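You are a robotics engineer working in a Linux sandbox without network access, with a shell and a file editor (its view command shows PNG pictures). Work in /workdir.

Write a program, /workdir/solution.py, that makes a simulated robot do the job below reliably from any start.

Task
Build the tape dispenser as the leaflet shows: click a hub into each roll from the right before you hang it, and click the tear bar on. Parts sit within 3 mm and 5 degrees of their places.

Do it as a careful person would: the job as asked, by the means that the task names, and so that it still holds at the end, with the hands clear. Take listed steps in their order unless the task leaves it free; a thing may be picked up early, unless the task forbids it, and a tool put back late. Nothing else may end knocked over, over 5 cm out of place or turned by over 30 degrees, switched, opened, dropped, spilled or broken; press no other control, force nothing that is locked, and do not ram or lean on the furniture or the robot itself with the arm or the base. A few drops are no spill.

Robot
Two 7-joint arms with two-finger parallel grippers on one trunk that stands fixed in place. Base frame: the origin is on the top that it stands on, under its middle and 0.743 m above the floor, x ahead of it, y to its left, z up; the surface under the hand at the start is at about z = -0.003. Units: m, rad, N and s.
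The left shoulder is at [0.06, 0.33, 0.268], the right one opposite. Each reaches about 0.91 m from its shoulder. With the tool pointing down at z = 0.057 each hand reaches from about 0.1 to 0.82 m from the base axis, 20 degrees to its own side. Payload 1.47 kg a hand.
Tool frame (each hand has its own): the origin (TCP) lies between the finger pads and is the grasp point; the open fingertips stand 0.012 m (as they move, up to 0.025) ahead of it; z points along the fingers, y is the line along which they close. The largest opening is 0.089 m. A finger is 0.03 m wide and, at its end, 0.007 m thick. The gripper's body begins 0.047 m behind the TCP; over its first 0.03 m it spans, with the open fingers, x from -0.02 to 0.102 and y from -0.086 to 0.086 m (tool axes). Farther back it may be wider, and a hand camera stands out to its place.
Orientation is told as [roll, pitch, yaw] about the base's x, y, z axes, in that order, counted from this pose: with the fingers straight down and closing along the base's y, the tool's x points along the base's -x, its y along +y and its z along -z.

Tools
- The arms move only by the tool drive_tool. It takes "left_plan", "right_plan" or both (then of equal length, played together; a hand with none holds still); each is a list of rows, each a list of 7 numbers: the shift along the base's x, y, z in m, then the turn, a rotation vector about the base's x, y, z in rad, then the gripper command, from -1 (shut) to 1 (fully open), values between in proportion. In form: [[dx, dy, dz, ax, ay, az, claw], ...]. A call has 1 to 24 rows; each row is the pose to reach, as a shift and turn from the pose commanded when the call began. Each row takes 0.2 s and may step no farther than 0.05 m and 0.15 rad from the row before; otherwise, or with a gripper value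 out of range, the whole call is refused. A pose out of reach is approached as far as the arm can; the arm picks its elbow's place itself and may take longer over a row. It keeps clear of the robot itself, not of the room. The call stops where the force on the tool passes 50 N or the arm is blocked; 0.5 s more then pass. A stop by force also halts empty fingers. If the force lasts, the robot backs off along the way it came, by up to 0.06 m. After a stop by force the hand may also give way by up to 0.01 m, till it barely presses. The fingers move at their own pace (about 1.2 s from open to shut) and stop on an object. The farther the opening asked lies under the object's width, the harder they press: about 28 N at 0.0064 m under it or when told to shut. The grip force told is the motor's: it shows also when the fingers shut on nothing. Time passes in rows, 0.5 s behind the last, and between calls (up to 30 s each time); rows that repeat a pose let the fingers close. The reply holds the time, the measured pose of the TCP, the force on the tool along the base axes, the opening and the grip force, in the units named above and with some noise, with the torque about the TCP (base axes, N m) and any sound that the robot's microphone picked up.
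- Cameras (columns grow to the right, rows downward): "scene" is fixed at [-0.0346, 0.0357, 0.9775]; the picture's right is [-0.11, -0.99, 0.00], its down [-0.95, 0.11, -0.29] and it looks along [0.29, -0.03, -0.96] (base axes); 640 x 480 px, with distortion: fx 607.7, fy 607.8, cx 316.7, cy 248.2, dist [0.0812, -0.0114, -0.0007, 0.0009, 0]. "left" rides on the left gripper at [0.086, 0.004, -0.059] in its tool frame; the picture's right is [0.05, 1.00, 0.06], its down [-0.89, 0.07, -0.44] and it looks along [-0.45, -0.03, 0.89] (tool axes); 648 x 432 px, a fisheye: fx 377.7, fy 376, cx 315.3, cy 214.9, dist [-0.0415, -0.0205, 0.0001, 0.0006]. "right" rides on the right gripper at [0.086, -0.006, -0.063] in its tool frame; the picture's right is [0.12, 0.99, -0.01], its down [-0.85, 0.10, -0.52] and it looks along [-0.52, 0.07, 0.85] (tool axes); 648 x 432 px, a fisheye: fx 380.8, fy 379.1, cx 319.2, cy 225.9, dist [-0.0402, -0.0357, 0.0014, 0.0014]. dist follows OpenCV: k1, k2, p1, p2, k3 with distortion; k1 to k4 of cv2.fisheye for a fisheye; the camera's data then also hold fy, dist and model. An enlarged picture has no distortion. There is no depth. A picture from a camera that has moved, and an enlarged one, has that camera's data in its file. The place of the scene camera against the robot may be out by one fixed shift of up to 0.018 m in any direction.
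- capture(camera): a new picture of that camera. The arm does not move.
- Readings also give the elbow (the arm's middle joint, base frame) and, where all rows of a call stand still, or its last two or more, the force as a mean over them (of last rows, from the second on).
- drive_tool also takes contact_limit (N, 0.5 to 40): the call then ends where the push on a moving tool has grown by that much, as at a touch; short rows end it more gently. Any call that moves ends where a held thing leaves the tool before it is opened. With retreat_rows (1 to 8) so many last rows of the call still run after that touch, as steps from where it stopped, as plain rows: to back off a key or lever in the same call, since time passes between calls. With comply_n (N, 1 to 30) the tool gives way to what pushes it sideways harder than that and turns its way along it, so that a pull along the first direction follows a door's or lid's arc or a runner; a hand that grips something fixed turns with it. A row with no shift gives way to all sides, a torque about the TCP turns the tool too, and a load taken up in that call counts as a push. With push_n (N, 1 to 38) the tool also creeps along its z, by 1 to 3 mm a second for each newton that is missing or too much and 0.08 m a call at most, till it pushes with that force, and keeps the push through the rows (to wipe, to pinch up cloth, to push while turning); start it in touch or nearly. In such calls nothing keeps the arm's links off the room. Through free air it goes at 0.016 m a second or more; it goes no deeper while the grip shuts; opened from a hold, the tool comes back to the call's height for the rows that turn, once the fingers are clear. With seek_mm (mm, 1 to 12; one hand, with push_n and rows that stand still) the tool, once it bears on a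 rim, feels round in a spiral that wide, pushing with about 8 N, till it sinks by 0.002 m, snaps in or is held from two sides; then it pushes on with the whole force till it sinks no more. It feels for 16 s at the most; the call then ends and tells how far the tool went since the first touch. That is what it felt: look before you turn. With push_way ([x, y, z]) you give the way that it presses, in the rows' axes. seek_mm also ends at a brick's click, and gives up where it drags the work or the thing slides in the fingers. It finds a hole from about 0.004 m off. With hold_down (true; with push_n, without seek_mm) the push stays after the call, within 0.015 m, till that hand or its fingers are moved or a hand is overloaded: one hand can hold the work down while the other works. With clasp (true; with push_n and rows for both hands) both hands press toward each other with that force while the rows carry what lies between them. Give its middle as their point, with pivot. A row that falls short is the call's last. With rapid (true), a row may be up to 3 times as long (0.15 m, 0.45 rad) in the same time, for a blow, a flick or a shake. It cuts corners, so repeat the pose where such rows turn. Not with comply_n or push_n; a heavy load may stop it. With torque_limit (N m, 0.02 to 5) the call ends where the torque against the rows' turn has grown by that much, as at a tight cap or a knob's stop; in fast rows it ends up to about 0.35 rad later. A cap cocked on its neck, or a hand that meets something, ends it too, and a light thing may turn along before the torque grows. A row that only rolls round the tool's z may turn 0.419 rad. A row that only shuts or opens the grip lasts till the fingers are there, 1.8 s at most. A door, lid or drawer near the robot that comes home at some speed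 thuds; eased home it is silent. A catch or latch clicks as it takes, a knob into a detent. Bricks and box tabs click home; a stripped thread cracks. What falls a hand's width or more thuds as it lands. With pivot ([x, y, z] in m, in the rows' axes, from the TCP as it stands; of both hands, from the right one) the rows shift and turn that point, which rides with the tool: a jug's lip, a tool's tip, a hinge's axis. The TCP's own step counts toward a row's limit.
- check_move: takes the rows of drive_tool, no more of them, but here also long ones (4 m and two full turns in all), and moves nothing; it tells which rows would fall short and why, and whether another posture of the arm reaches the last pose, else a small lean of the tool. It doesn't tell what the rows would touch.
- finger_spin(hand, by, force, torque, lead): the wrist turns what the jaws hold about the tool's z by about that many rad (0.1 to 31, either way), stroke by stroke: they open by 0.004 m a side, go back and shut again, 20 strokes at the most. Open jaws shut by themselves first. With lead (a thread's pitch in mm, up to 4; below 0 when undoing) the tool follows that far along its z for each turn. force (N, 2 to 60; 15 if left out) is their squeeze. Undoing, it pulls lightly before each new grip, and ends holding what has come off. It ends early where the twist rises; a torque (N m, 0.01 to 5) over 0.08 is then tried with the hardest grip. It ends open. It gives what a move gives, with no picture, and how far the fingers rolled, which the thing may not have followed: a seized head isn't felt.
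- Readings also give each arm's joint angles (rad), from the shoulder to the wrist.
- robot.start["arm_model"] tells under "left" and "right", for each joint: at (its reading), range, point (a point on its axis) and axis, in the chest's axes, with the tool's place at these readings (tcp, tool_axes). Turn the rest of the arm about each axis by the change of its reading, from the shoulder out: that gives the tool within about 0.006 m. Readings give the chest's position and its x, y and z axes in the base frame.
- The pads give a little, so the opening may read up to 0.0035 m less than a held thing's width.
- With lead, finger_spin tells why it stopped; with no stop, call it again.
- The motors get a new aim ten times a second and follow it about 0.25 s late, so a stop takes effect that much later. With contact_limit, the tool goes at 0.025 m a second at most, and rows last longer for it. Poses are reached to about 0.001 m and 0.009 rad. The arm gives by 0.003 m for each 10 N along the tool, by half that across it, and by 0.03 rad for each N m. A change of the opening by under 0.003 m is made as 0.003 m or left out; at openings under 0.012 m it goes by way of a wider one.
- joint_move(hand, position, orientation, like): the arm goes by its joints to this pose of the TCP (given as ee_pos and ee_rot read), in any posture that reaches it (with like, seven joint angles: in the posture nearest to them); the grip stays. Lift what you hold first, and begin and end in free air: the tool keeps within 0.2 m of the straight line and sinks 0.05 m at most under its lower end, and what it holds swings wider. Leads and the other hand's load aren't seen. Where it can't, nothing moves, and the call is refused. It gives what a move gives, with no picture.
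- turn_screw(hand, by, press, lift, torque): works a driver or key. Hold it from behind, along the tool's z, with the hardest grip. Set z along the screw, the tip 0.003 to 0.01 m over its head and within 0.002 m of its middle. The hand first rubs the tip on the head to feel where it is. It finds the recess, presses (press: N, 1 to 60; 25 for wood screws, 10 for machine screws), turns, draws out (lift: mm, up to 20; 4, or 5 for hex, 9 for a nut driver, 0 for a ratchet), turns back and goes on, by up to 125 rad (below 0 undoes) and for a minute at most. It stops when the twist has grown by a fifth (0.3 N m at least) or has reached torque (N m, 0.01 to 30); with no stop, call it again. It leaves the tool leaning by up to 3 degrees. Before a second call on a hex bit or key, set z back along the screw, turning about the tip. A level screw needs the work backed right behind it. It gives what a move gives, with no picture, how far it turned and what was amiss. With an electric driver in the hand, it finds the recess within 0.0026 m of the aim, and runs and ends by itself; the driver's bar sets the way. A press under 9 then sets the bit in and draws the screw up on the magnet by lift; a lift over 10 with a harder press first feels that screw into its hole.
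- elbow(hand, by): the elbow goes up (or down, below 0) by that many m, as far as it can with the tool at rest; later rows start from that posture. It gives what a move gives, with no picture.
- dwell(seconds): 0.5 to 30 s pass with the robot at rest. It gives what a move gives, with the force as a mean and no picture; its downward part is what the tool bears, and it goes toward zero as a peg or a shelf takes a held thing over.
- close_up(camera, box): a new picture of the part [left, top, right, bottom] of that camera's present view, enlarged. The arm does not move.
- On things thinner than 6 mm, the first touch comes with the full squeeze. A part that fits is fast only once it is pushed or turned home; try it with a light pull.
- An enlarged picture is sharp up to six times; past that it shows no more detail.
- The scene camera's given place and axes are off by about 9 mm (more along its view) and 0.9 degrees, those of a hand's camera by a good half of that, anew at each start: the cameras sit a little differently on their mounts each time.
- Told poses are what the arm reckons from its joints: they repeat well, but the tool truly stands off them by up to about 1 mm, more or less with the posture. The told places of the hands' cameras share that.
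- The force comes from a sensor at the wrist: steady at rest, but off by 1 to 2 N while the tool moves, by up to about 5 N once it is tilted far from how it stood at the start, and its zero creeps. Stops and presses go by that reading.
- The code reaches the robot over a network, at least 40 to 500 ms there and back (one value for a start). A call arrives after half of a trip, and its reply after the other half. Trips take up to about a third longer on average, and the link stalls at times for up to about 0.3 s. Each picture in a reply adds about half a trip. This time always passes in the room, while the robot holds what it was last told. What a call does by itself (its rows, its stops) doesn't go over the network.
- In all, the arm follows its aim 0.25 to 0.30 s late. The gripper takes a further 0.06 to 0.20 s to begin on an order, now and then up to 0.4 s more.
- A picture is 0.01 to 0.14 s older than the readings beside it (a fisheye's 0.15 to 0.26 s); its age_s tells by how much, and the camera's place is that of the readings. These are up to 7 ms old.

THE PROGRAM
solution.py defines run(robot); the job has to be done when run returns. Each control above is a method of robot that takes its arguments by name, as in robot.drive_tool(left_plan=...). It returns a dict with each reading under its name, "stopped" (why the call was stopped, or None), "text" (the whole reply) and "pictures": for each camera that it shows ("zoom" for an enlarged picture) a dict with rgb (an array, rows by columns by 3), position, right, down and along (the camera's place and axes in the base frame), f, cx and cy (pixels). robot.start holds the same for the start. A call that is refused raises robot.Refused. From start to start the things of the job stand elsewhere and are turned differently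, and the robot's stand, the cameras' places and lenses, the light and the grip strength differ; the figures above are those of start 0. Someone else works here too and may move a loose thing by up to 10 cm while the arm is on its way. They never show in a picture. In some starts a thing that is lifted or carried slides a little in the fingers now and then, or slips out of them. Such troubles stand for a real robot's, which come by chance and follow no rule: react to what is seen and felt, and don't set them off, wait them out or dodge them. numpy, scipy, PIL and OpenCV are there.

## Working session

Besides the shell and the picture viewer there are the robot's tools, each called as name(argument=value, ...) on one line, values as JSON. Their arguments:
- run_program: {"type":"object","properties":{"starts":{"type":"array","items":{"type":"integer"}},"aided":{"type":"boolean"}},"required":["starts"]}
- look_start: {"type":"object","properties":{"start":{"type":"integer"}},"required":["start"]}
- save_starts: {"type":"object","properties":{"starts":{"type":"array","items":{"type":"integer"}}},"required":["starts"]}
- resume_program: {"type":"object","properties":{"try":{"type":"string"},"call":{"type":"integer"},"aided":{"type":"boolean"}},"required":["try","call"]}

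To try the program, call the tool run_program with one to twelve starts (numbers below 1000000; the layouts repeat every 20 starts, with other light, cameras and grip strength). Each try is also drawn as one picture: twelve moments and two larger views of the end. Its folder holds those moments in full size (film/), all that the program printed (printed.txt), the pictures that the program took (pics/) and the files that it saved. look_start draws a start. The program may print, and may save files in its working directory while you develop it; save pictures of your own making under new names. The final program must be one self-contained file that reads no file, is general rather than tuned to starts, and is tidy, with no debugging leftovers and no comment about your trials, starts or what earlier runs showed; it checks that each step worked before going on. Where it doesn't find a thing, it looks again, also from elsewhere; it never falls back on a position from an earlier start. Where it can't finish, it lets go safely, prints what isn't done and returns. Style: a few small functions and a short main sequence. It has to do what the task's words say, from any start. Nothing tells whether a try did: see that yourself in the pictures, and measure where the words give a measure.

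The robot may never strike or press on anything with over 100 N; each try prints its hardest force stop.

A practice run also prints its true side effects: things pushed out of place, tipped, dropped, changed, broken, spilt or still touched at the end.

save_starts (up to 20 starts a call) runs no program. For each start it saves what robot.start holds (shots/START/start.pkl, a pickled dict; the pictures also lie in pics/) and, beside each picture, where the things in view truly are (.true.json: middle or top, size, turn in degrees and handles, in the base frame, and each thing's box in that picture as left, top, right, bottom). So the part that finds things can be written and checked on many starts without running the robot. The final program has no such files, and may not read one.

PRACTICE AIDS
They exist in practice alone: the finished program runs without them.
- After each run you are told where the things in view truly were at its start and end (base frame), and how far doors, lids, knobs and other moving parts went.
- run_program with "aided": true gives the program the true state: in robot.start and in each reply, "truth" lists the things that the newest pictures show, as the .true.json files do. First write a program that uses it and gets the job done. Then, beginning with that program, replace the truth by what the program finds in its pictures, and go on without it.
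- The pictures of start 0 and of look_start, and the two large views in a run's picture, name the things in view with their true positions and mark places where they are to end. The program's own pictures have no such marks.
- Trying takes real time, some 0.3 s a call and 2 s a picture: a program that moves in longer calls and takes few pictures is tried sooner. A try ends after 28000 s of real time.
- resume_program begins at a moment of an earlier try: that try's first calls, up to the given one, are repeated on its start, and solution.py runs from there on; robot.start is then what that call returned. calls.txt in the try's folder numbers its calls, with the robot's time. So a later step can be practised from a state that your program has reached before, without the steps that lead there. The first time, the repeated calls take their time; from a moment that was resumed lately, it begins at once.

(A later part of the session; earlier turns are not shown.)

run_program(starts=[3,4,7,9,12,17], aided=true)

```text
start 3: the program ran to its end; ended at 21 s after 14 calls; force stops 0; side effects: none; picture: runs/008_start3/film.png
truly, at the start (base frame, m): tape dispenser base middle [0.252, 0.049, 0.015], turned -84.0 degrees; side plate middle [0.498, 0.304, 0.033], turned 71.0 degrees; side plate middle [0.479, 0.281, 0.033], turned 59.0 degrees; side plate middle [0.468, 0.215, 0.033], turned 71.0 degrees; side plate middle [0.453, 0.171, 0.033], turned 71.0 degrees; guide roller middle [0.395, 0.265, 0.013], turned 161.0 degrees; silver reflective tape roll middle [0.334, -0.187, 0.036], turned 173.0 degrees; yellow reflective tape roll middle [0.226, -0.174, 0.036], turned 172.0 degrees; tear bar middle [0.347, 0.292, 0.012], turned 83.0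 degrees; tape hub middle [0.322, -0.285, 0.023], turned 173.0 degrees; tape hub middle [0.213, -0.271, 0.023], turned 173.0 degrees; dispenser parts tray middle [0.418, 0.257, 0.005], turned -109.0 degrees; tape dispenser leaflet middle [0.603, 0.008, 0.125], turned -104.0 degrees; reflective tape tray middle [0.273, -0.231, 0.009], turned -97.0 degrees
truly, at the end (base frame, m): tape dispenser base middle [0.252, 0.049, 0.015], turned -84.0 degrees; side plate middle [0.498, 0.304, 0.033], turned 71.0 degrees; side plate middle [0.479, 0.281, 0.033], turned 59.0 degrees; side plate middle [0.468, 0.215, 0.033], turned 71.0 degrees; side plate middle [0.453, 0.171, 0.033], turned 71.0 degrees; guide roller middle [0.395, 0.265, 0.013], turned 161.0 degrees; silver reflective tape roll middle [0.334, -0.187, 0.036], turned 173.0 degrees; yellow reflective tape roll middle [0.226, -0.174, 0.036], turned 172.0 degrees; tear bar middle [0.347, 0.292, 0.012], turned 83.0 degrees; tape hub middle [0.322, -0.285, 0.023], turned 173.0 degrees; tape hub middle [0.213, -0.271, 0.023], turned 173.0 degrees; tape dispenser leaflet middle [0.603, 0.008, 0.125], turned -104.0 degrees; dispenser parts tray middle [0.418, 0.257, 0.005], turned -109.0 degrees; small orange t-shirt middle [0.457, 0.578, 0.028], its own corners (two of the hem, then the upper outer ends) [[0.373, 0.585, -0.001], [0.444, 0.585, -0.002], [0.474, 0.466, -0.003], [0.42, 0.664, -0.003]], the middle of its top edge [0.524, 0.533, 0.001], 20% lying open; ironing tub middle [0.535, 0.545, 0.031], turned -105.0 degrees; small orange t-shirt middle [0.62, 0.521, 0.028], its own corners (two of the hem, then the upper outer ends) [[0.589, 0.52, -0.002], [0.613, 0.505, -0.003], [0.661, 0.423, -0.003], [0.633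, 0.621, -0.002]], the middle of its top edge [0.669, 0.539, -0.002], 20% lying open
real 19 cpu 1

start 4: the program ran to its end; ended at 26 s after 15 calls; force stops 0; side effects: none; picture: runs/008_start4/film.png
truly, at the start (base frame, m): tape dispenser base middle [0.346, 0.104, 0.017], turned 11.0 degrees; side plate middle [0.317, 0.439, 0.035], turned 99.0 degrees; side plate middle [0.348, 0.398, 0.035], turned 93.0 degrees; side plate middle [0.351, 0.335, 0.035], turned -83.0 degrees; side plate middle [0.357, 0.288, 0.035], turned 98.0 degrees; guide roller middle [0.263, 0.347, 0.015], turned 8.0 degrees; silver reflective tape roll middle [0.412, -0.084, 0.037], turned 10.0 degrees; yellow reflective tape roll middle [0.305, -0.103, 0.037], turned 10.0 degrees; tear bar middle [0.217, 0.347, 0.013], turned 105.0 degrees; tape hub middle [0.43, -0.182, 0.025], turned 10.0 degrees; tape hub middle [0.322, -0.2, 0.025], turned 10.0 degrees; tape dispenser leaflet middle [0.578, 0.122, 0.127], turned -80.0 degrees; small orange t-shirt middle [0.334, 0.682, 0.029], its own corners (two of the hem, then the upper outer ends) [[0.307, 0.667, -0.001], [0.335, 0.664, -0.001], [0.415, 0.613, -0.001], [0.299, 0.777, -0.001]], the middle of its top edge [0.369, 0.719, 0.0], 20% lying open; dispenser parts tray middle [0.287, 0.35, 0.006], turned -82.0 degrees; ironing tub middle [0.247, 0.664, 0.031], turned -78.0 degrees; reflective tape tray middle [0.368, -0.144, 0.011], turned -80.0 degrees
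truly, at the end (base frame, m): tape dispenser base middle [0.346, 0.104, 0.017], turned 11.0 degrees; side plate middle [0.317, 0.439, 0.035], turned 99.0 degrees; side plate middle [0.348, 0.398, 0.035], turned 93.0 degrees; side plate middle [0.351, 0.335, 0.035], turned -83.0 degrees; side plate middle [0.357, 0.288, 0.035], turned 98.0 degrees; guide roller middle [0.263, 0.347, 0.015], turned 8.0 degrees; silver reflective tape roll middle [0.412, -0.084, 0.037], turned 10.0 degrees; yellow reflective tape roll middle [0.305, -0.103, 0.037], turned 10.0 degrees; tear bar middle [0.217, 0.347, 0.013], turned 105.0 degrees; tape hub middle [0.43, -0.182, 0.025], turned 10.0 degrees; tape hub middle [0.322, -0.2, 0.025], turned 10.0 degrees; tape dispenser leaflet middle [0.578, 0.122, 0.127], turned -80.0 degrees; dispenser parts tray middle [0.287, 0.35, 0.006], turned -82.0 degrees; reflective tape tray middle [0.368, -0.144, 0.011], turned -80.0 degrees
real 23 cpu 1

start 7: the program ran to its end; ended at 20 s after 14 calls; force stops 0; side effects: none; picture: runs/008_start7/film.png
truly, at the start (base frame, m): tape dispenser base middle [0.271, -0.007, 0.021], turned 148.0 degrees; side plate middle [0.462, 0.283, 0.041], turned 78.0 degrees; side plate middle [0.45, 0.255, 0.041], turned 65.0 degrees; side plate middle [0.441, 0.182, 0.041], turned 78.0 degrees; side plate middle [0.429, 0.16, 0.041], turned 75.0 degrees; guide roller middle [0.356, 0.226, 0.019], turned 168.0 degrees; silver reflective tape roll middle [0.354, -0.219, 0.043], turned -5.0 degrees; yellow reflective tape roll middle [0.235, -0.209, 0.043], turned -5.0 degrees; tear bar middle [0.294, 0.211, 0.011], turned -113.0 degrees; tape hub middle [0.345, -0.327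, 0.03], turned -5.0 degrees; tape hub middle [0.227, -0.317, 0.03], turned 175.0 degrees; tape dispenser leaflet middle [0.574, -0.063, 0.129], turned -100.0 degrees; reflective tape tray middle [0.29, -0.27, 0.014], turned -95.0 degrees; dispenser parts tray middle [0.381, 0.221, 0.009], turned -102.0 degrees
truly, at the end (base frame, m): tape dispenser base middle [0.271, -0.007, 0.021], turned 148.0 degrees; side plate middle [0.462, 0.283, 0.041], turned 78.0 degrees; side plate middle [0.45, 0.255, 0.041], turned 65.0 degrees; side plate middle [0.441, 0.182, 0.041], turned 78.0 degrees; side plate middle [0.429, 0.16, 0.041], turned 75.0 degrees; guide roller middle [0.356, 0.226, 0.019], turned 168.0 degrees; silver reflective tape roll middle [0.354, -0.219, 0.043], turned -5.0 degrees; yellow reflective tape roll middle [0.235, -0.209, 0.043], turned -5.0 degrees; tear bar middle [0.294, 0.211, 0.011], turned -113.0 degrees; tape hub middle [0.345, -0.327, 0.03], turned -5.0 degrees; tape hub middle [0.227, -0.317, 0.03], turned 175.0 degrees; tape dispenser leaflet middle [0.574, -0.063, 0.129], turned -100.0 degrees; dispenser parts tray middle [0.381, 0.221, 0.009], turned -102.0 degrees; small orange t-shirt middle [0.426, 0.556, 0.031], its own corners (two of the hem, then the upper outer ends) [[0.342, 0.558, 0.003], [0.412, 0.562, 0.002], [0.449, 0.445, 0.001], [0.385, 0.64, 0.001]], the middle of its top edge [0.496, 0.514, 0.005], 20% lying open; ironing tub middle [0.506, 0.527, 0.038], turned -102.0 degrees; small orange t-shirt middle [0.592, 0.507, 0.031], its own corners (two of the hem, then the upper outer ends) [[0.561, 0.505, 0.002], [0.586, 0.491, 0.001], [0.638, 0.411, 0.001], [0.599, 0.608, 0.002]], the middle of its top edge [0.64, 0.527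, 0.002], 20% lying open
real 18 cpu 1

start 9: the program ran to its end; ended at 30 s after 15 calls; force stops 0; side effects: none; picture: runs/008_start9/film.png
truly, at the start (base frame, m): tape dispenser base middle [0.193, 0.109, 0.015], turned -149.0 degrees; side plate middle [0.493, 0.305, 0.034], turned 60.0 degrees; side plate middle [0.469, 0.241, 0.034], turned 61.0 degrees; side plate middle [0.444, 0.221, 0.034], turned 60.0 degrees; side plate middle [0.42, 0.179, 0.034], turned 60.0 degrees; guide roller middle [0.381, 0.286, 0.013], turned 150.0 degrees; silver reflective tape roll middle [0.227, -0.133, 0.036], turned -31.0 degrees; yellow reflective tape roll middle [0.13, -0.074, 0.036], turned -31.0 degrees; tear bar middle [0.339, 0.314, 0.011], turned -133.0 degrees; tape hub middle [0.175, -0.22, 0.023], turned -31.0 degrees; tape hub middle [0.079, -0.16, 0.023], turned -31.0 degrees; tape dispenser leaflet middle [0.532, -0.022, 0.124], turned -121.0 degrees; dispenser parts tray middle [0.402, 0.274, 0.004], turned -120.0 degrees; small orange t-shirt middle [0.545, 0.588, 0.027], its own corners (two of the hem, then the upper outer ends) [[0.466, 0.616, -0.002], [0.534, 0.598, -0.003], [0.532, 0.475, -0.004], [0.532, 0.68, -0.004]], the middle of its top edge [0.598, 0.526, 0.0], 20% lying open; ironing tub middle [0.612, 0.535, 0.028], turned -120.0 degrees; small orange t-shirt middle [0.687, 0.489, 0.026], its own corners (two of the hem, then the upper outer ends) [[0.657, 0.496, -0.003], [0.676, 0.476, -0.004], [0.701, 0.384, -0.004], [0.726, 0.583, -0.003]], the middle of its top edge [0.739, 0.493, -0.003], 21% lying open
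truly, at the end (base frame, m): tape dispenser base middle [0.193, 0.109, 0.015], turned -149.0 degrees; side plate middle [0.493, 0.305, 0.034], turned 60.0 degrees; side plate middle [0.469, 0.241, 0.034], turned 61.0 degrees; side plate middle [0.444, 0.221, 0.034], turned 60.0 degrees; side plate middle [0.42, 0.179, 0.034], turned 60.0 degrees; guide roller middle [0.381, 0.286, 0.013], turned 150.0 degrees; silver reflective tape roll middle [0.227, -0.133, 0.036], turned -31.0 degrees; yellow reflective tape roll middle [0.13, -0.074, 0.036], turned -31.0 degrees; tear bar middle [0.339, 0.314, 0.011], turned -133.0 degrees; tape hub middle [0.175, -0.22, 0.023], turned -31.0 degrees; tape hub middle [0.079, -0.16, 0.023], turned -31.0 degrees; tape dispenser leaflet middle [0.532, -0.022, 0.124], turned -121.0 degrees; dispenser parts tray middle [0.402, 0.274, 0.004], turned -120.0 degrees; small orange t-shirt middle [0.545, 0.588, 0.027], its own corners (two of the hem, then the upper outer ends) [[0.466, 0.616, -0.002], [0.534, 0.598, -0.003], [0.532, 0.475, -0.004], [0.532, 0.68, -0.004]], the middle of its top edge [0.598, 0.526, 0.0], 20% lying open; ironing tub middle [0.612, 0.535, 0.028], turned -120.0 degrees; reflective tape tray middle [0.151, -0.15, 0.009], turned -121.0 degrees
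real 25 cpu 1

start 12: the program ran to its end; ended at 19 s after 14 calls; force stops 0; side effects: none; picture: runs/008_start12/film.png
truly, at the start (base frame, m): tape dispenser base middle [0.372, -0.022, 0.019], turned 2.0 degrees; side plate middle [0.372, 0.319, 0.04], turned 99.0 degrees; side plate middle [0.38, 0.266, 0.04], turned 99.0 degrees; side plate middle [0.391, 0.232, 0.04], turned 104.0 degrees; side plate middle [0.4, 0.19, 0.04], turned 103.0 degrees; guide roller middle [0.302, 0.224, 0.013], turned -178.0 degrees; silver reflective tape roll middle [0.448, -0.204, 0.043], turned -171.0 degrees; yellow reflective tape roll middle [0.327, -0.224, 0.043], turned -172.0 degrees; tear bar middle [0.223, 0.228, 0.01], turned -70.0 degrees; tape hub middle [0.466, -0.315, 0.029], turned -171.0 degrees; tape hub middle [0.344, -0.335, 0.029], turned -171.0 degrees; tape dispenser leaflet middle [0.614, -0.014, 0.127], turned -81.0 degrees; dispenser parts tray middle [0.315, 0.23, 0.008], turned -81.0 degrees; reflective tape tray middle [0.396, -0.272, 0.013], turned -81.0 degrees
truly, at the end (base frame, m): tape dispenser base middle [0.372, -0.022, 0.019], turned 2.0 degrees; side plate middle [0.372, 0.319, 0.04], turned 99.0 degrees; side plate middle [0.38, 0.266, 0.04], turned 99.0 degrees; side plate middle [0.391, 0.232, 0.04], turned 104.0 degrees; side plate middle [0.4, 0.19, 0.04], turned 103.0 degrees; guide roller middle [0.302, 0.224, 0.013], turned -178.0 degrees; silver reflective tape roll middle [0.448, -0.204, 0.043], turned -171.0 degrees; yellow reflective tape roll middle [0.327, -0.224, 0.043], turned -172.0 degrees; tear bar middle [0.223, 0.228, 0.01], turned -70.0 degrees; tape hub middle [0.466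, -0.315, 0.029], turned -171.0 degrees; tape hub middle [0.344, -0.335, 0.029], turned -171.0 degrees; tape dispenser leaflet middle [0.614, -0.014, 0.127], turned -81.0 degrees; dispenser parts tray middle [0.315, 0.23, 0.008], turned -81.0 degrees; small orange t-shirt middle [0.404, 0.566, 0.029], its own corners (two of the hem, then the upper outer ends) [[0.377, 0.553, -0.001], [0.404, 0.548, -0.001], [0.482, 0.493, -0.001], [0.375, 0.663, -0.001]], the middle of its top edge [0.442, 0.602, 0.0], 20% lying open; ironing tub middle [0.317, 0.554, 0.032], turned -81.0 degrees; small orange t-shirt middle [0.232, 0.552, 0.029], its own corners (two of the hem, then the upper outer ends) [[0.153, 0.523, 0.0], [0.217, 0.552, -0.001], [0.294, 0.456, -0.001], [0.164, 0.615, -0.001]], the middle of its top edge [0.312, 0.538, 0.003], 20% lying open
real 18 cpu 1

start 17: the program ran to its end; ended at 18 s after 14 calls; force stops 0; side effects: none; picture: runs/008_start17/film.png
truly, at the start (base frame, m): tape dispenser base middle [0.216, 0.017, 0.015], turned 83.0 degrees; side plate middle [0.45, 0.326, 0.034], turned -95.0 degrees; side plate middle [0.449, 0.257, 0.034], turned 71.0 degrees; side plate middle [0.44, 0.229, 0.034], turned 84.0 degrees; side plate middle [0.435, 0.208, 0.034], turned 85.0 degrees; guide roller middle [0.355, 0.262, 0.013], turned -6.0 degrees; silver reflective tape roll middle [0.347, -0.203, 0.036], turned 173.0 degrees; yellow reflective tape roll middle [0.233, -0.189, 0.036], turned -7.0 degrees; tear bar middle [0.288, 0.273, 0.012], turned 78.0 degrees; tape hub middle [0.334, -0.305, 0.024], turned -7.0 degrees; tape hub middle [0.222, -0.292, 0.024], turned -7.0 degrees; tape dispenser leaflet middle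 [0.586, -0.127, 0.124], turned -98.0 degrees; dispenser parts tray middle [0.379, 0.259, 0.004], turned -96.0 degrees; reflective tape tray middle [0.284, -0.249, 0.009], turned -97.0 degrees; small orange t-shirt middle [0.421, 0.569, 0.027], its own corners (two of the hem, then the upper outer ends) [[0.337, 0.569, -0.002], [0.407, 0.575, -0.003], [0.446, 0.458, -0.003], [0.378, 0.652, -0.003]], the middle of its top edge [0.491, 0.529, 0.001], 20% lying open; ironing tub middle [0.501, 0.542, 0.034], turned -101.0 degrees
truly, at the end (base frame, m): tape dispenser base middle [0.216, 0.017, 0.015], turned 83.0 degrees; side plate middle [0.45, 0.326, 0.034], turned -95.0 degrees; side plate middle [0.449, 0.257, 0.034], turned 71.0 degrees; side plate middle [0.44, 0.229, 0.034], turned 84.0 degrees; side plate middle [0.435, 0.208, 0.034], turned 85.0 degrees; guide roller middle [0.355, 0.262, 0.013], turned -6.0 degrees; silver reflective tape roll middle [0.347, -0.203, 0.036], turned 173.0 degrees; yellow reflective tape roll middle [0.233, -0.189, 0.036], turned -7.0 degrees; tear bar middle [0.288, 0.273, 0.012], turned 78.0 degrees; tape hub middle [0.334, -0.305, 0.024], turned -7.0 degrees; tape hub middle [0.222, -0.292, 0.024], turned -7.0 degrees; dispenser parts tray middle [0.379, 0.259, 0.004], turned -96.0 degrees; tape dispenser leaflet middle [0.586, -0.127, 0.124], turned -98.0 degrees; small orange t-shirt middle [0.421, 0.569, 0.027], its own corners (two of the hem, then the upper outer ends) [[0.337, 0.569, -0.002], [0.407, 0.575, -0.003], [0.446, 0.458, -0.003], [0.378, 0.652, -0.003]], the middle of its top edge [0.491, 0.529, 0.001], 20% lying open; ironing tub middle [0.501, 0.542, 0.034], turned -101.0 degrees; small orange t-shirt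 middle [0.587, 0.524, 0.027], its own corners (two of the hem, then the upper outer ends) [[0.557, 0.521, -0.003], [0.581, 0.507, -0.003], [0.636, 0.429, -0.003], [0.593, 0.625, -0.003]], the middle of its top edge [0.635, 0.545, -0.002], 20% lying open
real 18 cpu 1
```

```bash
cd /workdir && ls && ls src runs && cat src/1_shapes.py
```

```text
build.sh
cal.pkl
collect.py
core.py
dat.py
lib0.py
m1.py
m2.py
m3.py
m4.py
m5.py
m6.py
meas.py
mont.py
pics
runs
shapes0.py
shots
solution.py
src
start0
v
runs:
002_start1
003_start0
004_start2
005_start2
006_start1
006_start11
006_start2
006_start6
006_start8
006_start9
007_start9
008_start12
008_start17
008_start3
008_start4
008_start7
008_start9

src:
1_shapes.py
2_vision.py
3_hand.py
4_bench.py
dbg.py
t_survey.py
"""Builds the tape dispenser as its leaflet shows.

Parts are found by laying models of their edges over the hand cameras' pictures, again just
before each grip and each insertion. Poses are 4x4 matrices in m. The parts' own measures are
in mm at nominal size; the kit's true size is measured on its base.
"""
from dataclasses import dataclass
from functools import lru_cache
from itertools import product

import cv2
import numpy as np
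from numpy import pi
from numpy.linalg import inv, norm
from scipy.spatial import Delaunay
from scipy.spatial.transform import Rotation

MM = 0.001
X, Y, Z = np.eye(3)
DOWN = np.diag([-1.0, 1.0, -1.0])
WIDE_OPEN = 0.089


class Setback(Exception):
    """A step did not work; it may be tried again after a new look."""


# ---------------------------------------------------------------- geometry

def turn(vector):
    return Rotation.from_rotvec(vector).as_matrix()


def rotvec(matrix):
    return Rotation.from_matrix(matrix).as_rotvec()


def wrap(angle):
    return (angle + pi) % (2 * pi) - pi


def pose(place=(0, 0, 0), axes=np.eye(3)):
    matrix = np.eye(4)
    matrix[:3, :3], matrix[:3, 3] = axes, place
    return matrix


def apply(matrix, points):
    return points @ matrix[:3, :3].T + matrix[:3, 3]


def raised(matrix, height):
    return pose(Z * height) @ matrix


def swing(start, end):
    """Rotation vector of the shortest turn from one direction to another."""
    axis = np.cross(start, end)
    return axis / max(norm(axis), 1e-9) * np.arctan2(norm(axis), start @ end)


def lean_and_yaw(tool):
    lean = swing(-Z, tool[:3, 2])
    ahead = -turn(-lean) @ tool[:3, 0]
    return lean, np.arctan2(ahead[1], ahead[0])


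def grid(*spans):
    return np.stack(np.meshgrid(*spans), -1).reshape(-1, len(spans))


def span(reach, step):
    return np.arange(-int(reach / step), int(reach / step) + 1) * step


# ---------------------------------------------------------------- models

def loft(rings):
    """Corners and outward triangles of the closed skin over a stack of flat rings."""
    rings = np.array(rings, float)
    levels, count, _ = rings.shape
    this = np.arange(count)
    after = (this + 1) % count
    band = np.r_[np.c_[this, after, after + count], np.c_[this, after + count, this + count]]
    faces = np.vstack([band + level * count for level in range(levels - 1)])
    if np.allclose(rings[0], rings[-1]):
        faces %= (levels - 1) * count
    else:
        flat = np.float32(np.delete(rings[0], np.ptp(rings[0], axis=0).argmin(), 1))
        cap = np.sort([face for face in Delaunay(flat).simplices
                       if cv2.pointPolygonTest(flat, flat[face].mean(0).tolist(), False) > 0])
        faces = np.vstack([faces, cap[:, ::-1], cap + (levels - 1) * count])
    corners = rings.reshape(-1, 3)
    return corners, faces if np.linalg.det(corners[faces]).sum() > 0 else faces[:, ::-1]


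def prism(outline, axis, start, end):
    return loft([np.insert(np.array(outline, float), axis, level, 1) for level in (start, end)])


def lathe(profile, axis=0, centre=(0, 0), sides=32):
    angles = np.arange(sides) * 2 * pi / sides
    circle = np.c_[np.cos(angles), np.sin(angles)]
    return loft([np.insert(radius * circle + centre, axis, level, 1) for level, radius in profile])


def oblong(half_u, half_v, radius=0, centre=(0, 0)):
    arc = np.linspace(0, pi / 2, 5 if radius else 1)
    return np.vstack([np.c_[u * (half_u - radius) + radius * np.cos(arc + k * pi / 2),
                            v * (half_v - radius) + radius * np.sin(arc + k * pi / 2)]
                      for k, (u, v) in enumerate([(1, 1), (-1, 1), (-1, -1), (1, -1)])]) + centre


def mirrored(half, middle=0):
    return [(middle + u, v) for u, v in half] + [(middle - u, v) for u, v in half[::-1]]


class Shape:
    """A union of solids, with points strung along its edges."""

    def __init__(self, solids, spacing=1.5):
        firsts = np.cumsum([0] + [len(corners) for corners, _ in solids])
        faces = np.vstack([own + first for (_, own), first in zip(solids, firsts)])
        self.corners = np.vstack([corners for corners, _ in solids]) * MM
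        self.boxes = [(corners.min(0) * MM, corners.max(0) * MM) for corners, _ in solids]
        self.radius = norm(self.corners, axis=1).max()
        self.triangles = self.corners[faces]
        normals = np.cross(*(self.triangles[:, k] - self.triangles[:, 0] for k in (1, 2)))
        normals /= norm(normals, axis=1, keepdims=True) + 1e-18
        owner = {(face[k - 1], face[k]): i for i, face in enumerate(faces) for k in range(3)}
        rows, run = [], 0
        for (a, b), left in owner.items():
            right = owner.get((b, a), left)
            if a < b and normals[left] @ normals[right] < 0.9999:
                edge = self.corners[b] - self.corners[a]
                count, run = divmod(run + norm(edge) / (spacing * MM), 1)
                rows += [(self.corners[a] + edge * (k + 0.5) / count, edge / norm(edge),
                          normals[left], normals[right]) for k in range(int(count))]
        self.points, self.ways, self.left, self.right = np.array(rows).transpose(1, 0, 2)
        self.sharp = (self.left * self.right).sum(1) < 0.8

    def distance(self, points):
        """Roughly how near the nearest of the points comes; below 0 inside."""
        return min(np.maximum(low - points, points - high).max(1).min() for low, high in self.boxes)


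def fingertip(opening):
    """How far the fingertips stand ahead of the TCP; they swing on 55 mm links."""
    return np.sqrt(0.0547 ** 2 - (opening / 2 - 0.0095) ** 2) - 0.030


@lru_cache(maxsize=None)
def gripper(opening_mm):
    """The room that fingers, palm, camera and wrist take up, in the tool frame."""
    half, tip = opening_mm / 2, fingertip(opening_mm * MM) / MM
    solids = [prism(oblong(20, 50), 2, -77, -47), prism(oblong(17, 20, 0, (86, 0)), 2, -85, -45),
              prism(oblong(39, 60), 2, -150, -77), prism(oblong(45, 45), 2, -290, -150)]
    link = [(half + 1, tip - 40), (half + 19, tip - 40), (62 + half * 0.55, -60), (half / 3, -60)]
    for side in (1, -1):
        solids += [prism(oblong(15.5, 4, 0, (0, side * (half + 4))), 2, tip - 45, tip),
                   prism(oblong(9, 3.5, 0, (0, side * (half + 11))), 2, tip - 45, tip - 13),
                   prism(np.array(link) * (side, 1), 0, -18, 18)]
    return Shape(solids, 4)


FINGERTIPS = Shape([prism(outline, 1, side * inner, side * outer) for side in (1, -1)
                    for outline, inner, outer in [(oblong(14.7, 21, 2.9, (0.7, -11.2)), 44.5, 47.3),
                                                  (oblong(14.7, 26, 4.1, (0.7, -13.7)), 47.3, 52.4)]], 1)
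FINGER_ROOTS = Shape([prism(outline, 1, side * inner, side * 60) for side in (1, -1)
                      for outline, inner in [(oblong(16, 25, 0, (0, -26)), 51.5),
                                             (oblong(19, 12, 0, (0, -38)), 43)]], 10)


@dataclass(eq=False)
class Grip:
    """A way to hold a part, in the part's frame."""
    closing: np.ndarray
    approach: np.ndarray
    tips: tuple          # the point between the fingertips
    width: float
    gap: float = 5       # room left by each finger on the way in
    cost: float = 0

    def tools(self, scale):
        """The two tool poses, half a turn apart, that give this grip."""
        place = np.array(self.tips) * MM * scale - self.approach * fingertip(self.width * MM * scale)
        return [pose(place, np.c_[np.cross(way, self.approach), way, self.approach])
                for way in (self.closing, -self.closing)]


@dataclass(eq=False)
class Kind:
    """A sort of part. Its frame is that of the built dispenser: x right, y back, z up."""
    shape: Shape
    colour: str
    floor: float = 0         # height over the table at which it rests in its tray
    ups: tuple = (Z,)        # the axes that can point up while it rests
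    round: bool = False      # alike all round x
    reversible: bool = True  # alike after half a turn about z
    entry: float = 0         # how far it goes down into its seat
    grips: tuple = ()        # for setting it in
    lying_grips: tuple = ()  # for taking it up when it lies on another face


SLOTS = (-64.45, -22.15, 22.15, 64.45)
SLOT_Y, FORK_Y, PIN_Y, BASE_HEIGHT = 38.2, -32.2, -73.4, 18
FORK = mirrored([(12, 0), (12, 30.3), (7.5, 30.3), (4.6, 25.5), (4.6, 18.2)], FORK_Y)
BASE = Kind(Shape([prism(oblong(90, 90, 8), 2, -BASE_HEIGHT, 0)]
                  + [prism(oblong(4.3, 30.35, 0, (x, SLOT_Y)), 2, 0, 0.01) for x in SLOTS]
                  + [prism(FORK, 0, x - 2.9, x + 2.9) for x in (-74.4, 74.4)]
                  + [lathe([(0, 2.9), (11.3, 2.9), (12.3, 1.9)], 2, (x, PIN_Y), 16)
                     for x in (-60.3, 60.3)], 3), "dark", reversible=False)
LEAFLET = Kind(Shape([prism(oblong(210, 147.3), 2, -2, 0)], 6), "pale", reversible=False)
PLATE = Kind(Shape([prism(mirrored([(40.1, -27.5), (40.1, 18.5), (20.1, 37.5), (9, 37.5),
                                    (5.6, 31.9), (5.6, 18.5)]), 0, -3.96, 3.96),
                    loft([np.insert(oblong(x, y), 2, z, 1)
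                          for x, y, z in [(2.5, 28, -37.5), (3.9, 30, -34.5), (3.9, 30, -27.5)]])]),
             "red", 6, (Z, X), entry=10,
             grips=(Grip(X, -Z, (0, 0, 10), 8), Grip(X, -Z, (0, 0, 10), 8, 2.5, 0.3),
                    Grip(X, -Z, (0, 0, 26), 8, 2.3, 1)),
             lying_grips=tuple(Grip(Y, s * X, (s * 2.8, 0, -8), 80) for s in (1, -1)))
ROLLER = Kind(Shape([lathe([(-80.8, 4), (-69.3, 4), (-69.3, 8.07), (69.3, 8.07), (69.3, 4),
                            (80.8, 4)], sides=24)], 2),
              "pale", 14, round=True, entry=12, grips=(Grip(Y, -Z, (0, 0, -6.5), 16),))
BAR = Kind(Shape([prism(oblong(75.2, 8.8, 3.5), 2, -14.5, 9.2), prism(oblong(68.2, 1.2), 2, 9.2, 14.3)]),
           "blue", 6, (Z, Y), entry=12, grips=(Grip(Y, -Z, (0, 0, -11), 18),),
           lying_grips=tuple(Grip(Z, s * Y, (x, s * 7.5, 0), 29) for s in (1, -1) for x in (42, -42)))
ROLL = Shape([lathe([(-12.5, 16.8), (-12.5, 40), (12.5, 40), (12.5, 16.8), (-12.5, 16.8)], sides=40)])
YELLOW, SILVER = (Kind(ROLL, colour, 6, (Z, X), round=True, entry=55,
                       grips=(Grip(X, -Z, (0, 0, 23.5), 25),),
                       lying_grips=tuple(Grip(Y, s * X, (s * 8, 0, 0), 80) for s in (1, -1)))
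                  for colour in ("yellow", "grey"))
HUB = Kind(Shape([lathe([(-28.3, 5.05), (-14.1, 5.05), (-14.1, 13), (-10, 15.75), (10, 15.75),
                         (10, 21.4), (15.2, 21.4), (15.2, 5.05), (28.3, 5.05)])], 1),
           "grey", 11, (Z, turn(Y * 0.31) @ Z, turn(Y * -0.89) @ Z), round=True, reversible=False,
           grips=(Grip(Y, -Z, (21.5, 0, -7), 44),))


@dataclass(eq=False)
class Part:
    name: str
    kind: Kind
    scale: float = 1.0
    pose: np.ndarray = None   # None while its whereabouts are unknown
    seat: np.ndarray = None   # its pose on the dispenser's base, once it is set in

    def sized(self, matrix=None):
        return (self.pose if matrix is None else matrix) @ pose(axes=np.eye(3) * self.scale)
```

```bash
cd /workdir && cat src/2_vision.py
```

```text
# ---------------------------------------------------------------- seeing

def colour_mask(image, colour):
    hue, saturation, value = cv2.split(cv2.cvtColor(image, cv2.COLOR_RGB2HSV))
    usual = np.median(value)
    if colour == "red":
        return ((hue > 330) | (hue < 22)) & (saturation > 0.55) & (value > 12)
    if colour == "blue":
        return (hue > 195) & (hue < 250) & (saturation > 0.42) & (value > 25)
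    if colour == "yellow":
        return (hue > 42) & (hue < 85) & (saturation > 0.4) & (value > 35)
    if colour == "dark":
        return (value < 1.5 * usual) & ((saturation < 0.4) | (value < 30))
    return (saturation < 0.4) & (value > usual * (1.0 if colour == "pale" else 0.6))


class View:
    """An enlarged picture of a hand camera, with the hand's state when it was taken."""

    def __init__(self, picture, hand):
        self.image = cv2.GaussianBlur(np.float32(picture["rgb"]), (0, 0), 0.9)
        self.focal = picture["f"]
        self.centre = np.array([picture["cx"], picture["cy"]]) - 0.5
        self.size = np.array(self.image.shape[1::-1])
        self.hand = hand
        self.tool = camera_pose(picture) @ inv(hand.told_mount)
        self.gripper = gripper(round(hand.opening / MM))
        self.masks = {}

    @property
    def from_tool(self):
        return inv(self.hand.mount)

    @property
    def from_world(self):
        return inv(self.tool @ self.hand.mount)

    def pixels(self, points):
        return points[..., :2] / np.maximum(points[..., 2:], 0.002) * self.focal + self.centre

    def cells(self, pixels):
        cells = np.clip(pixels + 0.5, 0, self.size - 1).astype(int)
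        return cells[..., 1], cells[..., 0]

    def mask(self, colour):
        if colour not in self.masks:
            self.masks[colour] = colour_mask(self.image, colour)
        return self.masks[colour]

    def blind(self):
        """Where the hand itself fills the picture, and the picture's border."""
        blind = np.pad(np.zeros(self.size[::-1] - 2, np.uint8), 1, constant_values=1)
        for triangle in apply(self.from_tool, self.gripper.triangles):
            if triangle[:, 2].min() > 0.025:
                cv2.fillConvexPoly(blind, np.int32(self.pixels(triangle)), 1)
        return blind > 0

    def borders(self, colour, blur):
        """For 16 outward directions: how near each pixel is to an edge with the colour inside."""
        bright = np.sqrt(self.image * 255)
        du, dv = (cv2.Sobel(bright, cv2.CV_32F, *order) for order in ((1, 0), (0, 1)))
        rows, columns = np.nonzero(cv2.Canny(np.uint8(bright), 18, 36, L2gradient=True))
        du, dv = du[rows, columns], dv[rows, columns]
        angle = np.arctan2(2 * (du * dv).sum(1), (du * du - dv * dv).sum(1)) / 2
        maps = []
        for way in np.arange(16) * pi / 8:
            inside = self.cells(np.c_[columns - 2.5 * np.cos(way), rows - 2.5 * np.sin(way)])
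            chosen = (abs(np.sin(angle - way)) < 0.35) & self.mask(colour)[inside]
            blank = np.ones(self.image.shape[:2], np.uint8)
            blank[rows[chosen], columns[chosen]] = 0
            distance = np.minimum(cv2.distanceTransform(blank, cv2.DIST_L2, 3), 1000)
            maps.append(np.maximum(1 - distance / np.float32(2 * blur), 0))
        return np.array(maps)

    def edges_near(self, pixels, normals, reach):
        """Offset along each normal to the likeliest edge, and how clear that edge is."""
        steps = np.arange(-int(reach) - 2, int(reach) + 3)
        lines = pixels[:, None] + steps[:, None] * normals[:, None]
        sideways = (normals[:, ::-1] * (1, -1))[:, None]
        profile = sum(cv2.remap(self.image, np.float32(lines + side * sideways), None, cv2.INTER_LINEAR,
                                borderMode=cv2.BORDER_REPLICATE) for side in (-2, 0, 2)) / 3
        slope = norm(profile[:, 2:] - profile[:, :-2], axis=2)
        before, here, after = slope[:, :-2], slope[:, 1:-1], slope[:, 2:]
        contrast = here ** 2 / (profile[:, 2:-2].mean(2) + 10)
        clarity = ((here >= before) & (here > after) & (contrast > 0.1)) * contrast / (contrast + 1)
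        best = np.arange(len(pixels)), (clarity * np.exp(-(steps[2:-2] / reach) ** 2)).argmax(1)
        fraction = 0.5 * (before - after)[best] / np.minimum((before - 2 * here + after)[best], -1e-6)
        return steps[2:-2][best[1]] + np.clip(fraction, -1, 1), clarity[best]


def camera_pose(picture):
    axes = np.c_[picture["right"], picture["down"], picture["along"]]
    return pose(picture["position"], turn(rotvec(axes)))


def hidden(points, triangles):
    """Which points lie behind one of the triangles, all in the camera's frame."""
    facing = inv(triangles[np.linalg.det(triangles) < -1e-13]).transpose(0, 2, 1)
    shares = (np.float32(facing).reshape(-1, 3) @ np.float32(points).T).reshape(len(facing), 3, -1)
    return ((shares.min(1) > 0) & (shares.sum(1) > 1.004)).any(0)


def outline(view, shape, to_camera, screens=None):
    """A shape's edge points that face the camera, their pixels and normals, and which of them
    lie on its rim. With screens (triangles), only those that the picture really shows."""
    eye = shape.points - inv(to_camera)[:3, 3]
    left, right = (np.einsum("ij,ij->i", normals, eye) < 0 for normals in (shape.left, shape.right))
    chosen = np.flatnonzero((left != right) | (left & shape.sharp))
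    if screens is not None:
        points = apply(to_camera, shape.points[chosen])
        inside = (abs(view.pixels(points) - view.size / 2) < view.size / 2 - 5).all(1)
        chosen = chosen[inside & ~hidden(points, np.vstack([apply(to_camera, shape.triangles), screens]))]
    points = shape.points[chosen]
    pixels = view.pixels(apply(to_camera, points))
    ways = view.pixels(apply(to_camera, points + MM * shape.ways[chosen])) - pixels
    normals = ways[:, ::-1] * (-1, 1) / (norm(ways, axis=1, keepdims=True) + 1e-12)
    return points, pixels, normals * np.where(left[chosen], 1, -1)[:, None], (left != right)[chosen]


class Guess:
    """A pose to be refined, and how far its shift, turn and size may be off."""

    def __init__(self, first, shift, angle, size=()):
        self.first = first
        self.spread = np.r_[np.ones(3) * shift, np.ones(3) * angle, size] + 1e-7
        self.change = np.zeros(len(self.spread))

    def pose(self, extra=0):
        change = self.change + extra
        return pose(self.first[:3, 3] + change[:3],
                    turn(change[3:6]) @ self.first[:3, :3] * (1 + change[6:].sum()))


@dataclass
class Sight:
    """One picture's part in a fit: the way from the guess's frame to the camera, what may hide
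    the shape there, and how far the arm may have stood off its told pose."""
    view: View
    to_camera: np.ndarray
    screens: np.ndarray
    slack: float = 0


def edge_equations(sight, shape, guess, slack, reach):
    """Linear equations for the changes of guess and slack that lay the shape on the edges seen."""
    view, count = sight.view, len(guess.change)

    def chain(extra):
        return slack.pose(extra[count:]) @ sight.to_camera @ guess.pose(extra[:count])

    now = chain(np.zeros(count + 6))
    points, pixels, normals, _ = outline(view, shape, now, sight.screens)
    if not len(points):
        return np.zeros((0, count + 6)), np.zeros(0), np.zeros(0), 1
    reach = np.clip(reach * view.focal / norm(now[:3, 3]), 2.5, 30)
    slopes = [((view.pixels(apply(chain(extra), points)) - pixels) * normals).sum(1) * 1e6
              for extra in np.eye(count + 6) * 1e-6]
    return np.array(slopes).T, *view.edges_near(pixels, normals, reach), reach / 4


def refine(sights, shape, colour, guess, reach=4 * MM):
    """Lays a shape on the pictures' edges. Gives, for each picture, how many points of its rim
    are borne out and how many should show."""
    slacks = [Guess(np.eye(4), sight.slack, 2 * sight.slack) for sight in sights]
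    unknowns, count = [guess, *slacks], len(guess.change)
    stiffness = np.concatenate([item.spread for item in unknowns]) ** -2
    for share in (1, 0.7, 0.45, 0.3, 0.2, 0.15):
        equations = [edge_equations(sight, shape, guess, slack, reach * share)
                     for sight, slack in zip(sights, slacks)]
        step = np.zeros(len(stiffness))
        for _ in range(6):
            matrix = np.diag(stiffness)
            pull = -stiffness * np.concatenate([item.change for item in unknowns])
            for k, (slopes, offsets, clarity, tolerance) in enumerate(equations):
                own = np.r_[:count, count + 6 * k:count + 6 * k + 6]
                weighted = slopes.T * clarity / (1 + ((offsets - slopes @ step[own]) / tolerance) ** 2) ** 2
                matrix[np.ix_(own, own)] += weighted @ slopes
                pull[own] += weighted @ offsets
            step = np.linalg.solve(matrix, pull)
        for item, change in zip(unknowns, np.split(step, range(count, len(step), 6))):
            item.change += change
    return np.array([support(sight, shape, colour, slack.pose() @ sight.to_camera @ guess.pose())
                     for sight, slack in zip(sights, slacks)])


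def support(sight, shape, colour, to_camera):
    view = sight.view
    _, pixels, normals, rim = outline(view, shape, to_camera, sight.screens)
    if not rim.any():
        return 0, 0
    offsets, clarity = view.edges_near(pixels[rim], normals[rim], 4)
    close = abs(offsets) < max(1.0, 0.5 * MM * view.focal / norm(to_camera[:3, 3]))
    coloured = view.mask(colour)[view.cells(pixels[rim] - 2.5 * normals[rim])]
    return (close * (clarity > 0.15) * (0.3 + 0.7 * coloured)).sum(), rim.sum()


def agreement(counts):
    borne_out, expected = np.reshape(counts, (-1, 2)).sum(0)
    return borne_out / (expected + 10)


def coloured_spots(views, colour, spots):
    """The spots that have the colour close by in most of the pictures that show them."""
    votes = np.zeros(len(spots))
    for view in views:
        points = apply(view.from_world, spots)
        cells = view.cells(view.pixels(points))
        away = cv2.distanceTransform(np.uint8(~view.mask(colour)), cv2.DIST_L2, 3)[cells]
        votes += ~view.blind()[cells] * np.where(away < 0.018 * view.focal / abs(points[:, 2]), 1, -2)
    return spots[votes > 0]


def search(views, shape, colour, trials, step, count, through_hand=False):
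    """The best distinct poses of a shape among trials, which pair axes with an array of places."""
    found = [np.zeros((0, 5))]
    trials = [(axes, spots) for axes, spots in trials if len(spots)]
    if not trials:
        return []
    maps = []
    for view in views:
        distance = norm(apply(view.from_world, trials[0][1].mean(0)))
        maps.append(view.borders(colour, max(2, step * view.focal / distance)))
        maps[-1][:, view.blind() & (not through_hand)] = -1
    for index, (axes, spots) in enumerate(trials):
        tiles = np.floor(spots[:, :2] / 0.15) @ (1, 100)
        for tile in np.unique(tiles):
            places = spots[tiles == tile]
            hits, seen = sum(rim_hits(view, nearness, shape, axes, places) for view, nearness in zip(views, maps))
            score = hits / (seen + 0.5)
            best = np.argsort(-score)[:30]
            found.append(np.c_[score[best], np.full(len(best), index), places[best]])
    found, poses = np.vstack(found), []
    for _, index, *place in found[np.argsort(-found[:, 0])[:3000]]:
        trial = pose(place, trials[int(index)][0])
        if len(poses) < count and not any(norm(trial[:3, 3] - other[:3, 3]) < 3 * step
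                                          and trial[:3, 0] @ other[:3, 0] > 0.8 for other in poses):
            poses.append(trial)
    return poses


def rim_hits(view, nearness, shape, axes, places):
    """For each place: the share of the shape's rim that lies on edges, and the share in view."""
    middle, from_world = places.mean(0), view.from_world
    to_camera = from_world @ pose(middle, axes)
    points, _, normals, rim = outline(view, shape, to_camera)
    some = np.flatnonzero(rim)[np.linspace(0, rim.sum() - 1, 48).astype(int)]
    ways = np.rint(np.arctan2(normals[some, 1], normals[some, 0]) * 8 / pi).astype(int) % 16
    shifted = apply(to_camera, points[some]) + ((places - middle) @ from_world[:3, :3].T)[:, None]
    values = nearness[(ways, *view.cells(view.pixels(shifted)))]
    return np.array([np.maximum(values, 0).mean(1), (values >= 0).mean(1)])


def calibrate(hand, views):
    """Finds how the camera really sits on its hand, from the open fingers in its pictures."""
    tool = views[0].tool
    shifts = grid(*[span(0.016, 0.002)] * 3)
    results = []
    for trial in search(views[:1], FINGERTIPS, "dark", [(tool[:3, :3], apply(tool, shifts))], 0.002, 4, True):
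        guess = Guess(inv(tool) @ trial, 0.005, 0.01)
        screens = apply(inv(hand.mount) @ guess.first, FINGER_ROOTS.triangles)
        counts = refine([Sight(view, view.from_tool, screens) for view in views], FINGERTIPS, "dark", guess, 2.5 * MM)
        results.append((agreement(counts), guess.pose()))
    score, fingers = max(results, key=lambda result: result[0])
    note("calibrate", hand.name, score, fingers[:3, 3] * 1000, rotvec(fingers[:3, :3]) * 1000)
    if score < 0.5:
        return False
    hand.mount = inv(fingers @ pose(axes=turn(Y * 0.003))) @ hand.mount
    return True
```

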